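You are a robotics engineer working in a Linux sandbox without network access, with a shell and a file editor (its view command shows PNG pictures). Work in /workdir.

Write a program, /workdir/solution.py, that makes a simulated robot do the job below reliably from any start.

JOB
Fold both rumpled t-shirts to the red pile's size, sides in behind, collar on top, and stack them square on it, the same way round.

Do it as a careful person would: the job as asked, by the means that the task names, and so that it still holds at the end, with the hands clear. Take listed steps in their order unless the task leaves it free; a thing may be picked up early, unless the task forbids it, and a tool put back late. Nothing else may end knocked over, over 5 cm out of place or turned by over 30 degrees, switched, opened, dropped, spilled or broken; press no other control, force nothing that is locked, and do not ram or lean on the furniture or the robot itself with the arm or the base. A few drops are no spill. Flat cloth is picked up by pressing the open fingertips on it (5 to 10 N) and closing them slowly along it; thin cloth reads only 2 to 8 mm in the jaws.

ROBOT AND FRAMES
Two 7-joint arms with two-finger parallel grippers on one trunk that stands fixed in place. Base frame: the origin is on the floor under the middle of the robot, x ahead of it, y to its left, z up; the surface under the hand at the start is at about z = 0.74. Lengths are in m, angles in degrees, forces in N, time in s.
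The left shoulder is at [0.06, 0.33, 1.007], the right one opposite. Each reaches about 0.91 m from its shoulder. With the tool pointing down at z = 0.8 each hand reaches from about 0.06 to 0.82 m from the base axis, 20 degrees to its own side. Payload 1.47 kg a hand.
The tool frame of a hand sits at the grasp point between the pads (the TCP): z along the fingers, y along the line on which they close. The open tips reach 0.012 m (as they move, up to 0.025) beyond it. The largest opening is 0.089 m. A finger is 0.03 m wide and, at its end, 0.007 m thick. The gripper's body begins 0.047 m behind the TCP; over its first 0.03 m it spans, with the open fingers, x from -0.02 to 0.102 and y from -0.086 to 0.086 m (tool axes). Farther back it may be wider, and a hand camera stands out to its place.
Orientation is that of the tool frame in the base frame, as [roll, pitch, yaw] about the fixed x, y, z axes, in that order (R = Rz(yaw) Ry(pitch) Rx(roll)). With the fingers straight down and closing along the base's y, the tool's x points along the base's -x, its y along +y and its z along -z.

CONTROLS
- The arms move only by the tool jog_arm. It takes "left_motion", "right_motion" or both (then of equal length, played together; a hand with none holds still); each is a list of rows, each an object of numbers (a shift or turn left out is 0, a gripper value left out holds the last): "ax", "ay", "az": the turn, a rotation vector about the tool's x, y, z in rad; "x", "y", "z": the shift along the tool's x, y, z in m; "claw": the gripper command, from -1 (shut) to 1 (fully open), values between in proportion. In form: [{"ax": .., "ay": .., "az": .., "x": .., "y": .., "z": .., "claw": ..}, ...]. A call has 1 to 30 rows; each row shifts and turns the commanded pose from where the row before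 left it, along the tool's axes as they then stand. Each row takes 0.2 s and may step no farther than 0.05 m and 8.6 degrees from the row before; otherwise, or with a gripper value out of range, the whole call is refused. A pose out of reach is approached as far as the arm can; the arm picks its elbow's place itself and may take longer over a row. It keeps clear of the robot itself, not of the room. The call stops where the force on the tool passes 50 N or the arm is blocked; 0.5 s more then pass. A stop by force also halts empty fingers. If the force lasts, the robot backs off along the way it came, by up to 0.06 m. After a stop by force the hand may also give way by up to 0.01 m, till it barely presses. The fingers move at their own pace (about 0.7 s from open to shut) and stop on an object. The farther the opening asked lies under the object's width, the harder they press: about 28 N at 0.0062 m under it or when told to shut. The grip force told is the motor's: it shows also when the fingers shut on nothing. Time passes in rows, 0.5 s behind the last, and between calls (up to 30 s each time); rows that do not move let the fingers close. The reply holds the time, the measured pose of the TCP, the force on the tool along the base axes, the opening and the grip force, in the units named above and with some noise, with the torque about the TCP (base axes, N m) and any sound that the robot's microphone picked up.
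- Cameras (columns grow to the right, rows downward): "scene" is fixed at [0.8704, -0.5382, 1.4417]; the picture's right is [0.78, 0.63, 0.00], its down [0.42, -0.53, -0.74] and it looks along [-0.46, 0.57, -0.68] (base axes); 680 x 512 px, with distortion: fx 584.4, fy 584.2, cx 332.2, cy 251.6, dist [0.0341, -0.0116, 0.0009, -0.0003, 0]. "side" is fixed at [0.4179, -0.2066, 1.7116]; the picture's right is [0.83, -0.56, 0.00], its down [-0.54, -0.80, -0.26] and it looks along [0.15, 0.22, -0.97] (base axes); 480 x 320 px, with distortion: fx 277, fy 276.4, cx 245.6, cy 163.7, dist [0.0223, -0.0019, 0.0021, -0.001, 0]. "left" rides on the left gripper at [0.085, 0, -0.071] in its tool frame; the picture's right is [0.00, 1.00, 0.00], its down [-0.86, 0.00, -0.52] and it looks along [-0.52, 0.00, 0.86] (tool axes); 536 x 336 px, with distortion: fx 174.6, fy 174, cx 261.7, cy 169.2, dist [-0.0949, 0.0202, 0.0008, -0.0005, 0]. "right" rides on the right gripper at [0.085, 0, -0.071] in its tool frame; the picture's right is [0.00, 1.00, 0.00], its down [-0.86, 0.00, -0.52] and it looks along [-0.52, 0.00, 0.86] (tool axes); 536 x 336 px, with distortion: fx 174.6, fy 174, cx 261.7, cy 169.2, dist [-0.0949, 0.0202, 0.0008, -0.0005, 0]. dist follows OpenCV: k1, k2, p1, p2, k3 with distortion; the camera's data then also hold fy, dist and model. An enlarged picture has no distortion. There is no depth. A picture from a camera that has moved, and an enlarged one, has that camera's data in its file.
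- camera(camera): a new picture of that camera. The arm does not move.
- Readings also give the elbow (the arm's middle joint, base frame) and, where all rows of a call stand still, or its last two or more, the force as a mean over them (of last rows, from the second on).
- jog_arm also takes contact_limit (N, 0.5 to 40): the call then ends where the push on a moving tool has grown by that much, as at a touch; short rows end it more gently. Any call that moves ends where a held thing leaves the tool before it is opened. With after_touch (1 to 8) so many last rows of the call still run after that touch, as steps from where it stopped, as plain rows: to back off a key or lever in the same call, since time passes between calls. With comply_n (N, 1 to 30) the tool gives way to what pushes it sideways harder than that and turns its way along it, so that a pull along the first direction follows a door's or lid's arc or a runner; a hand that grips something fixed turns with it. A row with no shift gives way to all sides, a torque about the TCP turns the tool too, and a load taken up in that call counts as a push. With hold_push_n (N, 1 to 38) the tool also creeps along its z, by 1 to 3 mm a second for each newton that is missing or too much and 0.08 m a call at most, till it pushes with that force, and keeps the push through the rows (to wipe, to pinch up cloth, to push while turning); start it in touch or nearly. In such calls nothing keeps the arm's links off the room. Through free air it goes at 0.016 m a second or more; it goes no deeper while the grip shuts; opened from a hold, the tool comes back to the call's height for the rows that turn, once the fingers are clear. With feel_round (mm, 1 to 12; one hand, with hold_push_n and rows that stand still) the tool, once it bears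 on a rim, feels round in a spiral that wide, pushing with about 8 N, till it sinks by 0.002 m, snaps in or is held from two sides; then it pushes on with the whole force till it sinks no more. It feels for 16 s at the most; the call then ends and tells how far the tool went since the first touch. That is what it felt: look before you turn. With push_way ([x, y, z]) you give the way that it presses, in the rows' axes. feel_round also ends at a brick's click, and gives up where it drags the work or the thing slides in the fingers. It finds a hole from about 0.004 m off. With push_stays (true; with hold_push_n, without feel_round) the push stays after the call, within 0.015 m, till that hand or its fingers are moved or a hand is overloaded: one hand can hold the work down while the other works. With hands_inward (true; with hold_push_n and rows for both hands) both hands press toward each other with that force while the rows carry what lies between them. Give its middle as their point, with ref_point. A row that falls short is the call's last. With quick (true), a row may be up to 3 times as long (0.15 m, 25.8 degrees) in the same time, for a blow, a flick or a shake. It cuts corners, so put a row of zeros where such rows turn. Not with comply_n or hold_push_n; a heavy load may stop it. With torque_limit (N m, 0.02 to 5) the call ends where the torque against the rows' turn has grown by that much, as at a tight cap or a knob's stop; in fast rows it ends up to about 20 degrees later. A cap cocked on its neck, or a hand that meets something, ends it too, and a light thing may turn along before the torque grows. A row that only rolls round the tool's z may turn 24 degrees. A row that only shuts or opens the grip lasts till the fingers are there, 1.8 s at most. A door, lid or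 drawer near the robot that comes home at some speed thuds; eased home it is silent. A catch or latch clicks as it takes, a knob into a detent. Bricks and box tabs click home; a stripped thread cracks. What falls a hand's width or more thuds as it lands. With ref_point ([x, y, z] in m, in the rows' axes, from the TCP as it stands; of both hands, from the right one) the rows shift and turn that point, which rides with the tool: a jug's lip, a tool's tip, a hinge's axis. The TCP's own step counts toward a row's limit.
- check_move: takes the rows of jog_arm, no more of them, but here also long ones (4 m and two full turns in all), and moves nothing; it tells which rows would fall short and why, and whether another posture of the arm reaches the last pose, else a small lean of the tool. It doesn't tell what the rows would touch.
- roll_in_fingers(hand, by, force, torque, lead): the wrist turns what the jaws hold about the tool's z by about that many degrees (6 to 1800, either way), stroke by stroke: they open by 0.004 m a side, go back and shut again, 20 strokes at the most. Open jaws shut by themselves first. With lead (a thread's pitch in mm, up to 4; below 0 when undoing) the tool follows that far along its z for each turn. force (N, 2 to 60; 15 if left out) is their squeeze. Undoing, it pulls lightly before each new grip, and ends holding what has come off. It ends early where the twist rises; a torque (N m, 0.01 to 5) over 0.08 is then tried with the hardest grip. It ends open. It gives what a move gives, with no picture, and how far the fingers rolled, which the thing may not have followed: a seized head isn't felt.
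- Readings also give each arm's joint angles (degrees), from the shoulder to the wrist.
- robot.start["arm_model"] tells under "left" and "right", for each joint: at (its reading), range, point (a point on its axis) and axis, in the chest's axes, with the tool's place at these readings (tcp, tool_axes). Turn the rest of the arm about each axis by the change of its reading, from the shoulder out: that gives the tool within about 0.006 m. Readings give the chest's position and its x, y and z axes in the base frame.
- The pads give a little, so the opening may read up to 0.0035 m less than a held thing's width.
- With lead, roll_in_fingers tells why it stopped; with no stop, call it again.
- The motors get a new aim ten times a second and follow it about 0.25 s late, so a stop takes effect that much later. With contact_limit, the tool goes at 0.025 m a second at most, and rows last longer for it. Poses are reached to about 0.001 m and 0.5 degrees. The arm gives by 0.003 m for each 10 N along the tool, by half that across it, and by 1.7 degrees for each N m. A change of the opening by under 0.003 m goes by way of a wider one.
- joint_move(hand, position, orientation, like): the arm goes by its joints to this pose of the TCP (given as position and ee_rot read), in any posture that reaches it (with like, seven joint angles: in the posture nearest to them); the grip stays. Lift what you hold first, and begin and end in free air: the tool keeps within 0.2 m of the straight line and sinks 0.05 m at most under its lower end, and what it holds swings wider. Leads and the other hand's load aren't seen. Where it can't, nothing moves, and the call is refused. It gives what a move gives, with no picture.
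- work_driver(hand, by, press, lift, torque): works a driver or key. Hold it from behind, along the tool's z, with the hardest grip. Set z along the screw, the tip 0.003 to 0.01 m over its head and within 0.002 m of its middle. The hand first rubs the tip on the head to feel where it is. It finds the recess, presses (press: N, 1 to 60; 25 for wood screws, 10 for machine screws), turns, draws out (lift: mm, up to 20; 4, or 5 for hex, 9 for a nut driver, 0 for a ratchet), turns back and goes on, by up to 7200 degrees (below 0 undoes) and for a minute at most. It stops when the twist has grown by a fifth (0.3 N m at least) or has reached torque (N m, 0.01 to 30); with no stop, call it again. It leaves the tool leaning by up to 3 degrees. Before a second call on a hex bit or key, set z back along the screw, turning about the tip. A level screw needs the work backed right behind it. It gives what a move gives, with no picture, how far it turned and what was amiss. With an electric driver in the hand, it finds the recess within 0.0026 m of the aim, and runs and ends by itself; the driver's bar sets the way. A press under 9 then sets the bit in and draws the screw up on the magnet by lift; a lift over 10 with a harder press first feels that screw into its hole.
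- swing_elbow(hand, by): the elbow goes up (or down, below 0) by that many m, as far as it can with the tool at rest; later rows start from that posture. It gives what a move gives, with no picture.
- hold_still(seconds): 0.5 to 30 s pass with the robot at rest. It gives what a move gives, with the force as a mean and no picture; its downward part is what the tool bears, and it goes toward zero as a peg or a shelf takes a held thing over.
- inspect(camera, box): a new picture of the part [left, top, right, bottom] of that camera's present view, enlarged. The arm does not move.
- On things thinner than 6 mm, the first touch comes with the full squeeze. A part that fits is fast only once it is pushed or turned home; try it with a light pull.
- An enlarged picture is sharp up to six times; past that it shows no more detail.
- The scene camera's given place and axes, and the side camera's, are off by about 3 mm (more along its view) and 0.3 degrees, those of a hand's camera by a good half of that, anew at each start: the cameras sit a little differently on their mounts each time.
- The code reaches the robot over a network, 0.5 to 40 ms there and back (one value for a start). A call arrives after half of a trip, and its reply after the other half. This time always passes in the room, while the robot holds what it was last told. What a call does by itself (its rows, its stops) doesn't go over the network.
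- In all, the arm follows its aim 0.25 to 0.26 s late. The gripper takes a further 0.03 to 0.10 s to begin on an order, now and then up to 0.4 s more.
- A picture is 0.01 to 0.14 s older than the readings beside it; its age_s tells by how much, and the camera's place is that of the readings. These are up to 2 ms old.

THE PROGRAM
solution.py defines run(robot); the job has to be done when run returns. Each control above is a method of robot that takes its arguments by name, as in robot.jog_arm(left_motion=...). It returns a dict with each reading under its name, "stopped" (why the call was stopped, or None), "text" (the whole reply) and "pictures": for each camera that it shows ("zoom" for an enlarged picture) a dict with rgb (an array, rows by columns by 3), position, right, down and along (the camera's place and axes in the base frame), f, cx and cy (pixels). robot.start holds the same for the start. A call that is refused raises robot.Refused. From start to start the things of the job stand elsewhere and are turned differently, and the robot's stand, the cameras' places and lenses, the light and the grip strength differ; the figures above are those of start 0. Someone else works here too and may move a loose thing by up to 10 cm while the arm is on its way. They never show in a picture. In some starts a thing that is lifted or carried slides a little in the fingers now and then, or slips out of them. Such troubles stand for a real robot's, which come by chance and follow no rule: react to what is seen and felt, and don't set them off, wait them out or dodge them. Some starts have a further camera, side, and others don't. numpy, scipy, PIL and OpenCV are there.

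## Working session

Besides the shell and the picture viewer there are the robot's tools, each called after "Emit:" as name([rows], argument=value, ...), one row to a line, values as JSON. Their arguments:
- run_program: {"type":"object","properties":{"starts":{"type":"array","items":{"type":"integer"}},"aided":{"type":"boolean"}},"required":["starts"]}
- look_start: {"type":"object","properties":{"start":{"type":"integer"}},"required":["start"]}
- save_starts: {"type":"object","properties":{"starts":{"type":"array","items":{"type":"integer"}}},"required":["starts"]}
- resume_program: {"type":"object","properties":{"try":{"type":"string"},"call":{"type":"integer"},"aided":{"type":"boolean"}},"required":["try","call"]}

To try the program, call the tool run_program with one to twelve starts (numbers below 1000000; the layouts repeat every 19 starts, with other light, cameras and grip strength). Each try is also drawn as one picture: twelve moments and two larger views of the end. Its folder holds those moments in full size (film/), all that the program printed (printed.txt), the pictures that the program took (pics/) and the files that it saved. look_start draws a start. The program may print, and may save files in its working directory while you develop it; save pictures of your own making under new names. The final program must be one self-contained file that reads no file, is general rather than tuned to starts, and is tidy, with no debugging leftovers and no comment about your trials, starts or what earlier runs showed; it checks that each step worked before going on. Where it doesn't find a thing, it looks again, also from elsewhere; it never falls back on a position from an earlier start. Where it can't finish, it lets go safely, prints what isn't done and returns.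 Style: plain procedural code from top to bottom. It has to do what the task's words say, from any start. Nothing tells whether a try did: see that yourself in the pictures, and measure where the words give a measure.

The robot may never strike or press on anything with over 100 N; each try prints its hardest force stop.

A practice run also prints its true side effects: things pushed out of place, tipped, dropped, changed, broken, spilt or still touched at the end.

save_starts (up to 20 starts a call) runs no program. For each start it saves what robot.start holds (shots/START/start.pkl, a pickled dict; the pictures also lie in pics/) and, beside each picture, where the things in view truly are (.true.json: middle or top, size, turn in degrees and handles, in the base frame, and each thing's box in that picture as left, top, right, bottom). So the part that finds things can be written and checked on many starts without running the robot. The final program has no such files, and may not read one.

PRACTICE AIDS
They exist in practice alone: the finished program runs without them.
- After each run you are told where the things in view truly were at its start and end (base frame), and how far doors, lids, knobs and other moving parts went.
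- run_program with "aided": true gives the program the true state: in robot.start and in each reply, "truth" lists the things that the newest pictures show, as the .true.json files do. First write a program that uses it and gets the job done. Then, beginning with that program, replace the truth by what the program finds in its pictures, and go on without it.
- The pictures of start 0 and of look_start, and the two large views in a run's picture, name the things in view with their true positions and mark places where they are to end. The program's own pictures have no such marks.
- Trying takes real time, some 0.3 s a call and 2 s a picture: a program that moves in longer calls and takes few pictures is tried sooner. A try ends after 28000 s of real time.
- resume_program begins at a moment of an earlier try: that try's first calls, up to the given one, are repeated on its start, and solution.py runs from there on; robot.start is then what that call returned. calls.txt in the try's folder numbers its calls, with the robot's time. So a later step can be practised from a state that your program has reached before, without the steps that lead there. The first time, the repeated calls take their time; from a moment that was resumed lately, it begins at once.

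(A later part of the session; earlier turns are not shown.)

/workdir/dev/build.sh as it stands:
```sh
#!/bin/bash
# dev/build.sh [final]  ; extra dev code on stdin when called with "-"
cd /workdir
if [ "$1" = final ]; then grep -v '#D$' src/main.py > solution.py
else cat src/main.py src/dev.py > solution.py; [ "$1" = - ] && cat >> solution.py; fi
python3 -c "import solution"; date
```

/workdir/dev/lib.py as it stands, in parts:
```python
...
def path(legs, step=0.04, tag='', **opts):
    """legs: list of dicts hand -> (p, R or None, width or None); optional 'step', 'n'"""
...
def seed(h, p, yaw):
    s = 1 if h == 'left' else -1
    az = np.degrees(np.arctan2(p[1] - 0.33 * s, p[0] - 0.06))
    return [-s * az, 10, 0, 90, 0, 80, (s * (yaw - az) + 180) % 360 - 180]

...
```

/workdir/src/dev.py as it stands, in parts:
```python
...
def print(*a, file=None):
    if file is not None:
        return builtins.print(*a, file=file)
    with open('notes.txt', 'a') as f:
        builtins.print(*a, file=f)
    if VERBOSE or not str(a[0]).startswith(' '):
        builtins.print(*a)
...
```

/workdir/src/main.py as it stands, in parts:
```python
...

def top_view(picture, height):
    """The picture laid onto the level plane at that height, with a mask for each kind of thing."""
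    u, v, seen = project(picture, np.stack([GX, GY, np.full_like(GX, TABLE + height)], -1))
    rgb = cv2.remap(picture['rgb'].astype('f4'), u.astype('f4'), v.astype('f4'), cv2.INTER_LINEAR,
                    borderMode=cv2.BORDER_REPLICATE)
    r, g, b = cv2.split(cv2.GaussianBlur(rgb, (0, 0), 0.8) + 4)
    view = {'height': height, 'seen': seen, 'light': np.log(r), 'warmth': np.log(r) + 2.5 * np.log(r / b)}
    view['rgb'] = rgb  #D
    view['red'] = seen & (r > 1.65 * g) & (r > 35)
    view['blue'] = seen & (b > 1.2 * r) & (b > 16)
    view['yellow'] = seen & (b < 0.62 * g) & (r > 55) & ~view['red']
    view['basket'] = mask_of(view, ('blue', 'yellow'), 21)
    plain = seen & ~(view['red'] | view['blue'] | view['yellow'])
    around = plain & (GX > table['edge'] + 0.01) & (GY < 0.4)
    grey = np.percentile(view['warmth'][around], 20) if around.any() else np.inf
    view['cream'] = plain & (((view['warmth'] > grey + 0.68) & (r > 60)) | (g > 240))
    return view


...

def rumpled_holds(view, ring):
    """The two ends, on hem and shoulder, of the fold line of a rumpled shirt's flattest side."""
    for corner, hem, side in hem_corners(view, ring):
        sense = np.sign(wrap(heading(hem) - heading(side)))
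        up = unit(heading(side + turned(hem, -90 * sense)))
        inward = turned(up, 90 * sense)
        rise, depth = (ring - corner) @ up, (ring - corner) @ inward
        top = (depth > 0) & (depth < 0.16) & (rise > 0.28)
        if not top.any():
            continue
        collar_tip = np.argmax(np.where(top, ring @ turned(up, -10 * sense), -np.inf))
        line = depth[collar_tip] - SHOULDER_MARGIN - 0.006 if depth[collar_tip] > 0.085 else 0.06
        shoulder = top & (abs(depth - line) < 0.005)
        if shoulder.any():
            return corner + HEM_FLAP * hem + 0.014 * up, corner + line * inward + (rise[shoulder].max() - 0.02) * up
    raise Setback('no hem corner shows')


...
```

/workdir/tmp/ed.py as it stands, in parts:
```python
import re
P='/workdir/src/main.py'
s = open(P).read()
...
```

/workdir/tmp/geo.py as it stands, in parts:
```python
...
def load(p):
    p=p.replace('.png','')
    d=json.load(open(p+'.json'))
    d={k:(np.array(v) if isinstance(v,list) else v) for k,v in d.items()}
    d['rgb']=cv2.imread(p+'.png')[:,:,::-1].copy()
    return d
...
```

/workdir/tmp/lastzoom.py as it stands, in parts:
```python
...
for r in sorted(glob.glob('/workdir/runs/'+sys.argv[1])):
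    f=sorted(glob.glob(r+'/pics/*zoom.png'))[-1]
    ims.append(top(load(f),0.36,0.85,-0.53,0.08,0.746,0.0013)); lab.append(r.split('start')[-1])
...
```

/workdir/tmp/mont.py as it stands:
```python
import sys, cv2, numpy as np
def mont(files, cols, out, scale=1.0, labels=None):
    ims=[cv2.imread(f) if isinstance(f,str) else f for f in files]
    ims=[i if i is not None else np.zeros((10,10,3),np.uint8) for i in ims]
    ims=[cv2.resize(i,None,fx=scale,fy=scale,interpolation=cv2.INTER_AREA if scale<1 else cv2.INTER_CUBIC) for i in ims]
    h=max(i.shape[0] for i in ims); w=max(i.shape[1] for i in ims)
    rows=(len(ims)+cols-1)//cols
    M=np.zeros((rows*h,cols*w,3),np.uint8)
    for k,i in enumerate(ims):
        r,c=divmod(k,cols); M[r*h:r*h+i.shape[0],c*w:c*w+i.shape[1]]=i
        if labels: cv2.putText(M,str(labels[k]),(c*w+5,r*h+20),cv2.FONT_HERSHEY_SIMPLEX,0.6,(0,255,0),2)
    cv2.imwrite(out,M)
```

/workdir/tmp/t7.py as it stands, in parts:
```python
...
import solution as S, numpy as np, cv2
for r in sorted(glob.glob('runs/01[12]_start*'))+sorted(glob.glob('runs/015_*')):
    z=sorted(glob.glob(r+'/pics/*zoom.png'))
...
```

View /workdir/tmp/a.png

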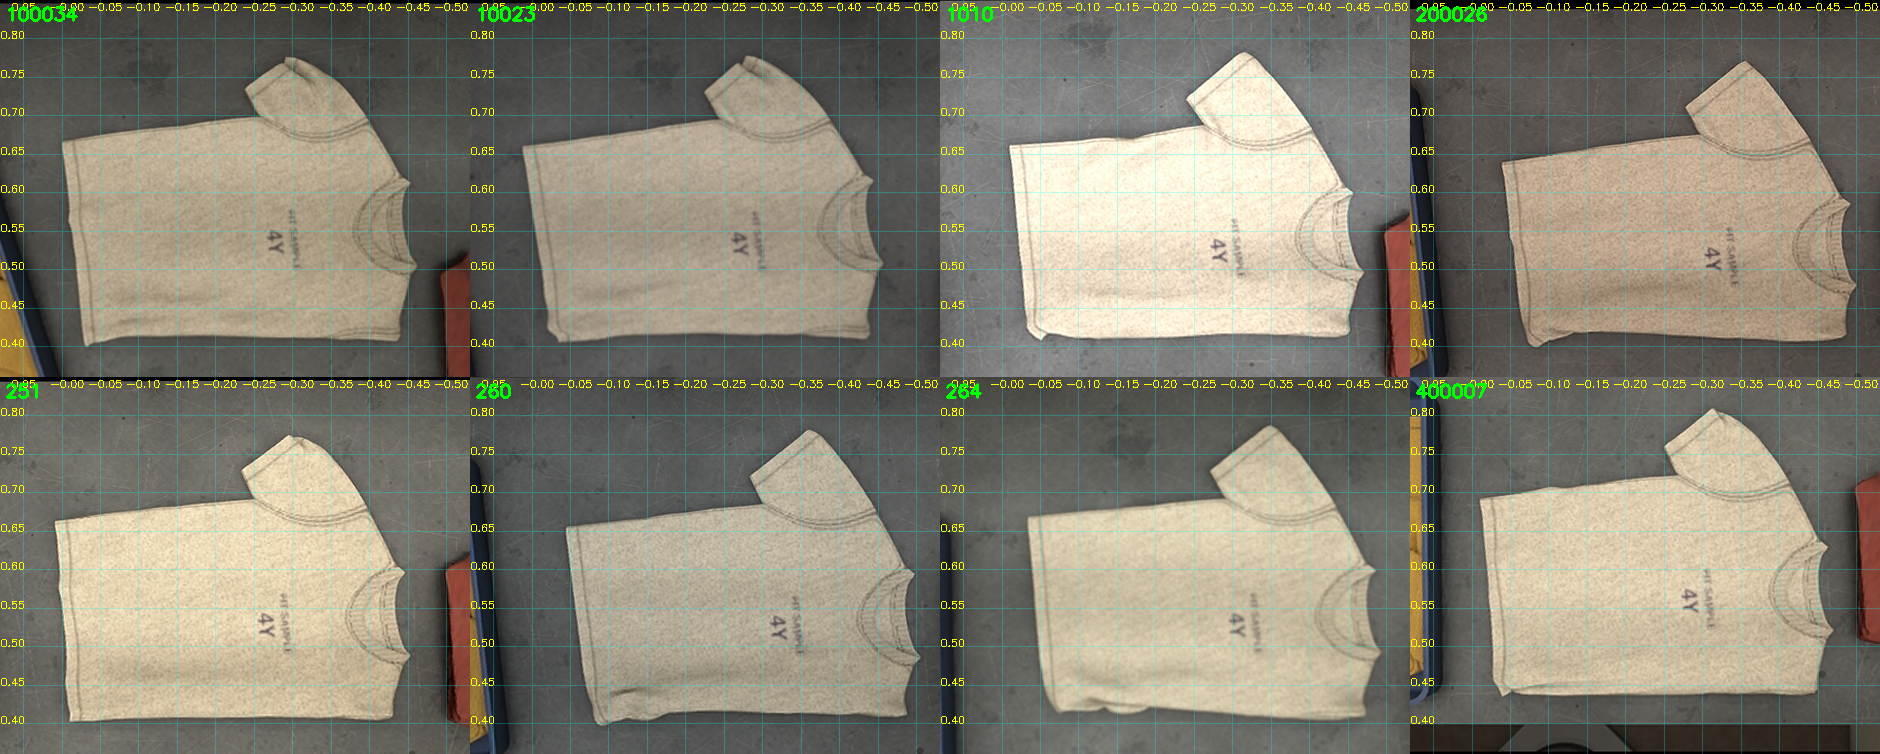

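```bash
cd /workdir && python3 - <<'E'
import sys,glob; sys.path.insert(0,'/workdir/tmp'); sys.path.insert(0,'/workdir')
from geo import *
src=open('src/main.py').read().replace("        shoulder = top & (abs(depth - line)","        print('%.3f'%depth[collar_tip],end=' ')\n        shoulder = top & (abs(depth - line)")
S={}; exec(src,S)
for n,k,near in (('cream',0,(0.5,-0.2)),('yellow',1,(0.5,0.3))):
  for r in sorted(glob.glob('runs/01[12]_start*')):
    f=sorted(glob.glob(r+'/pics/*zoom.png'))[k]
    S['table']['edge']=0.4
    v=S['top_view'](load(f),0.006); ring=S['outline'](v,(n,),near)
    S['rumpled_holds'](v,ring)
  print()
E
```

```text
0.071 0.058 0.056 0.067 0.055 0.076 0.059 0.077 0.062 0.055 0.060 0.047 0.063 0.071 0.067 0.063 0.051 0.060 0.066 0.071 0.065 0.069 
0.103 0.110 0.105 0.110 0.107 0.107 0.107 0.105 0.106 0.107 0.106 0.110 0.097 0.101 0.107 0.105 0.108 0.106 0.104 0.096 0.104 0.108 
```

```bash
cd /workdir && sed -i 's/if depth\[collar_tip\] > 0.085 else 0.06$/if depth[collar_tip] > 0.085 else 0.068/' src/main.py && grep -n "0.085 else" src/main.py && cp src/main.py src/main_v5.py && dev/build.sh && python3 -c "
import random; random.seed(5)
print([19*random.randrange(100,50000)+l for l in (13,1,2,3,4,5,7,11,12,16,17,18)])"
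```

```text
200:        line = depth[collar_tip] - SHOULDER_MARGIN - 0.006 if depth[collar_tip] > 0.085 else 0.068
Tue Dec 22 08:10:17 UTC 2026
[777531, 319961, 925549, 448327, 861635, 923196, 813796, 661895, 38012, 581701, 312016, 810007]
```

Emit:
run_program(starts=[777531,319961,925549,448327,861635,923196,813796,661895,38012,581701,312016,810007])

```text
start 777531: the program ran to its end; ended at 402 s after 254 calls; force stops 0; side effects: none; picture: runs/033_start777531/film.png
truly, at the start (base frame, m): yellow t-shirt middle [0.521, 0.192, 0.753]; cream t-shirt middle [0.536, -0.313, 0.751]; sample basket middle [0.535, 0.212, 0.765], turned -84.0 degrees
truly, at the end (base frame, m): yellow t-shirt middle [0.52, -0.622, 0.815]; cream t-shirt middle [0.516, -0.626, 0.792]; sample basket middle [0.535, 0.212, 0.765], turned -84.0 degrees; folded red t-shirt middle [0.518, -0.626, 0.771], turned -89.0 degrees; folded red t-shirt middle [0.518, -0.629, 0.75], turned -91.0 degrees

start 319961: the program ran to its end; ended at 417 s after 263 calls; force stops 0; side effects: none; picture: runs/033_start319961/film.png
truly, at the start (base frame, m): yellow t-shirt middle [0.452, 0.355, 0.753]; cream t-shirt middle [0.474, -0.202, 0.751]; sample basket middle [0.467, 0.375, 0.765], turned -87.0 degrees
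truly, at the end (base frame, m): yellow t-shirt middle [0.472, -0.512, 0.814]; cream t-shirt middle [0.46, -0.517, 0.792]; folded red t-shirt middle [0.466, -0.522, 0.771], turned -90.0 degrees; sample basket middle [0.467, 0.375, 0.765], turned -87.0 degrees; folded red t-shirt middle [0.469, -0.524, 0.75], turned -91.0 degrees

start 925549: the program ran to its end; ended at 423 s after 271 calls; force stops 0; side effects: none; picture: runs/033_start925549/film.png
truly, at the start (base frame, m): yellow t-shirt middle [0.46, 0.326, 0.753]; cream t-shirt middle [0.408, -0.21, 0.751]; sample basket middle [0.48, 0.341, 0.765], turned -101.0 degrees
truly, at the end (base frame, m): yellow t-shirt middle [0.427, -0.518, 0.816]; cream t-shirt middle [0.42, -0.529, 0.793]; folded red t-shirt middle [0.425, -0.521, 0.771], turned -88.0 degrees; sample basket middle [0.48, 0.341, 0.765], turned -101.0 degrees; folded red t-shirt middle [0.428, -0.525, 0.75], turned -90.0 degrees

start 448327: the program ran to its end; ended at 396 s after 245 calls; force stops 0; side effects: none; picture: runs/033_start448327/film.png
truly, at the start (base frame, m): yellow t-shirt middle [0.517, 0.254, 0.753]; cream t-shirt middle [0.512, -0.255, 0.751]; sample basket middle [0.532, 0.274, 0.765], turned -86.0 degrees
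truly, at the end (base frame, m): yellow t-shirt middle [0.471, -0.572, 0.813]; cream t-shirt middle [0.477, -0.569, 0.791]; sample basket middle [0.532, 0.274, 0.765], turned -86.0 degrees; folded red t-shirt middle [0.471, -0.577, 0.771], turned -89.0 degrees; folded red t-shirt middle [0.473, -0.577, 0.75], turned -91.0 degrees

start 861635: the program ran to its end; ended at 411 s after 260 calls; force stops 0; side effects: none; picture: runs/033_start861635/film.png
truly, at the start (base frame, m): yellow t-shirt middle [0.532, 0.259, 0.753]; cream t-shirt middle [0.557, -0.258, 0.751]; sample basket middle [0.547, 0.279, 0.765], turned -85.0 degrees
truly, at the end (base frame, m): yellow t-shirt middle [0.517, -0.571, 0.815]; cream t-shirt middle [0.512, -0.582, 0.792]; sample basket middle [0.547, 0.279, 0.765], turned -85.0 degrees; folded red t-shirt middle [0.516, -0.573, 0.771], turned -90.0 degrees; folded red t-shirt middle [0.518, -0.577, 0.75], turned -91.0 degrees

start 923196: the program ran to its end; ended at 401 s after 255 calls; force stops 0; side effects: none; picture: runs/033_start923196/film.png
truly, at the start (base frame, m): yellow t-shirt middle [0.553, 0.234, 0.753]; cream t-shirt middle [0.564, -0.277, 0.751]; sample basket middle [0.57, 0.252, 0.765], turned -94.0 degrees
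truly, at the end (base frame, m): yellow t-shirt middle [0.507, -0.576, 0.814]; cream t-shirt middle [0.508, -0.583, 0.792]; sample basket middle [0.57, 0.252, 0.765], turned -94.0 degrees; folded red t-shirt middle [0.515, -0.574, 0.771], turned -89.0 degrees; folded red t-shirt middle [0.517, -0.578, 0.75], turned -91.0 degrees

start 813796: the program ran to its end; ended at 392 s after 248 calls; force stops 0; side effects: none; picture: runs/033_start813796/film.png
truly, at the start (base frame, m): yellow t-shirt middle [0.518, 0.258, 0.753]; cream t-shirt middle [0.603, -0.29, 0.751]; sample basket middle [0.533, 0.278, 0.765], turned -87.0 degrees
truly, at the end (base frame, m): yellow t-shirt middle [0.509, -0.565, 0.815]; cream t-shirt middle [0.518, -0.568, 0.792]; sample basket middle [0.533, 0.278, 0.765], turned -87.0 degrees; folded red t-shirt middle [0.514, -0.574, 0.771], turned -89.0 degrees; folded red t-shirt middle [0.516, -0.575, 0.75], turned -91.0 degrees

start 661895: the program ran to its end; ended at 408 s after 263 calls; force stops 0; side effects: none; picture: runs/033_start661895/film.png
truly, at the start (base frame, m): yellow t-shirt middle [0.605, 0.277, 0.753]; cream t-shirt middle [0.629, -0.263, 0.751]
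truly, at the end (base frame, m): yellow t-shirt middle [0.622, -0.574, 0.813]; cream t-shirt middle [0.619, -0.576, 0.792]; sample basket middle [0.62, 0.298, 0.765], turned -86.0 degrees; folded red t-shirt middle [0.616, -0.57, 0.771], turned -89.0 degrees; folded red t-shirt middle [0.618, -0.575, 0.75], turned -93.0 degrees

start 38012: the program ran to its end; ended at 428 s after 267 calls; force stops 0; side effects: none; picture: runs/033_start38012/film.png
truly, at the start (base frame, m): yellow t-shirt middle [0.601, 0.312, 0.753]; cream t-shirt middle [0.563, -0.223, 0.751]; sample basket middle [0.614, 0.334, 0.765], turned -80.0 degrees
truly, at the end (base frame, m): yellow t-shirt middle [0.555, -0.514, 0.816]; cream t-shirt middle [0.554, -0.517, 0.793]; folded red t-shirt middle [0.555, -0.521, 0.771], turned -91.0 degrees; folded red t-shirt middle [0.556, -0.525, 0.75], turned -93.0 degrees; sample basket middle [0.614, 0.334, 0.765], turned -80.0 degrees

start 581701: the program ran to its end; ended at 410 s after 271 calls; force stops 0; side effects: none; picture: runs/033_start581701/film.png
truly, at the start (base frame, m): yellow t-shirt middle [0.452, 0.341, 0.753]; cream t-shirt middle [0.461, -0.229, 0.751]; sample basket middle [0.465, 0.363, 0.765], turned -81.0 degrees
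truly, at the end (base frame, m): yellow t-shirt middle [0.423, -0.517, 0.813]; cream t-shirt middle [0.417, -0.529, 0.791]; folded red t-shirt middle [0.418, -0.529, 0.771], turned -90.0 degrees; sample basket middle [0.465, 0.363, 0.765], turned -81.0 degrees; folded red t-shirt middle [0.42, -0.531, 0.75], turned -91.0 degrees

start 312016: the program ran to its end; ended at 365 s after 214 calls; force stops 0; side effects: none; picture: runs/033_start312016/film.png
truly, at the start (base frame, m): yellow t-shirt middle [0.444, 0.209, 0.753]; cream t-shirt middle [0.401, -0.317, 0.751]; sample basket middle [0.46, 0.229, 0.765], turned -89.0 degrees
truly, at the end (base frame, m): yellow t-shirt middle [0.444, 0.209, 0.753]; cream t-shirt middle [0.519, -0.211, 0.747]; sample basket middle [0.46, 0.229, 0.765], turned -89.0 degrees; folded red t-shirt middle [0.416, -0.625, 0.771], turned -89.0 degrees; folded red t-shirt middle [0.415, -0.633, 0.75], turned -91.0 degrees
Not done: folding and stacking the cream and the yellow shirt (it would not lie flat).

start 810007: the program ran to its end; ended at 415 s after 269 calls; force stops 0; side effects: none; picture: runs/033_start810007/film.png
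truly, at the start (base frame, m): yellow t-shirt middle [0.446, 0.179, 0.753]; cream t-shirt middle [0.484, -0.289, 0.751]; sample basket middle [0.456, 0.203, 0.765], turned -72.0 degrees
truly, at the end (base frame, m): yellow t-shirt middle [0.42, -0.569, 0.814]; cream t-shirt middle [0.415, -0.57, 0.792]; sample basket middle [0.456, 0.203, 0.765], turned -72.0 degrees; folded red t-shirt middle [0.418, -0.575, 0.771], turned -89.0 degrees; folded red t-shirt middle [0.421, -0.576, 0.75], turned -91.0 degrees
```

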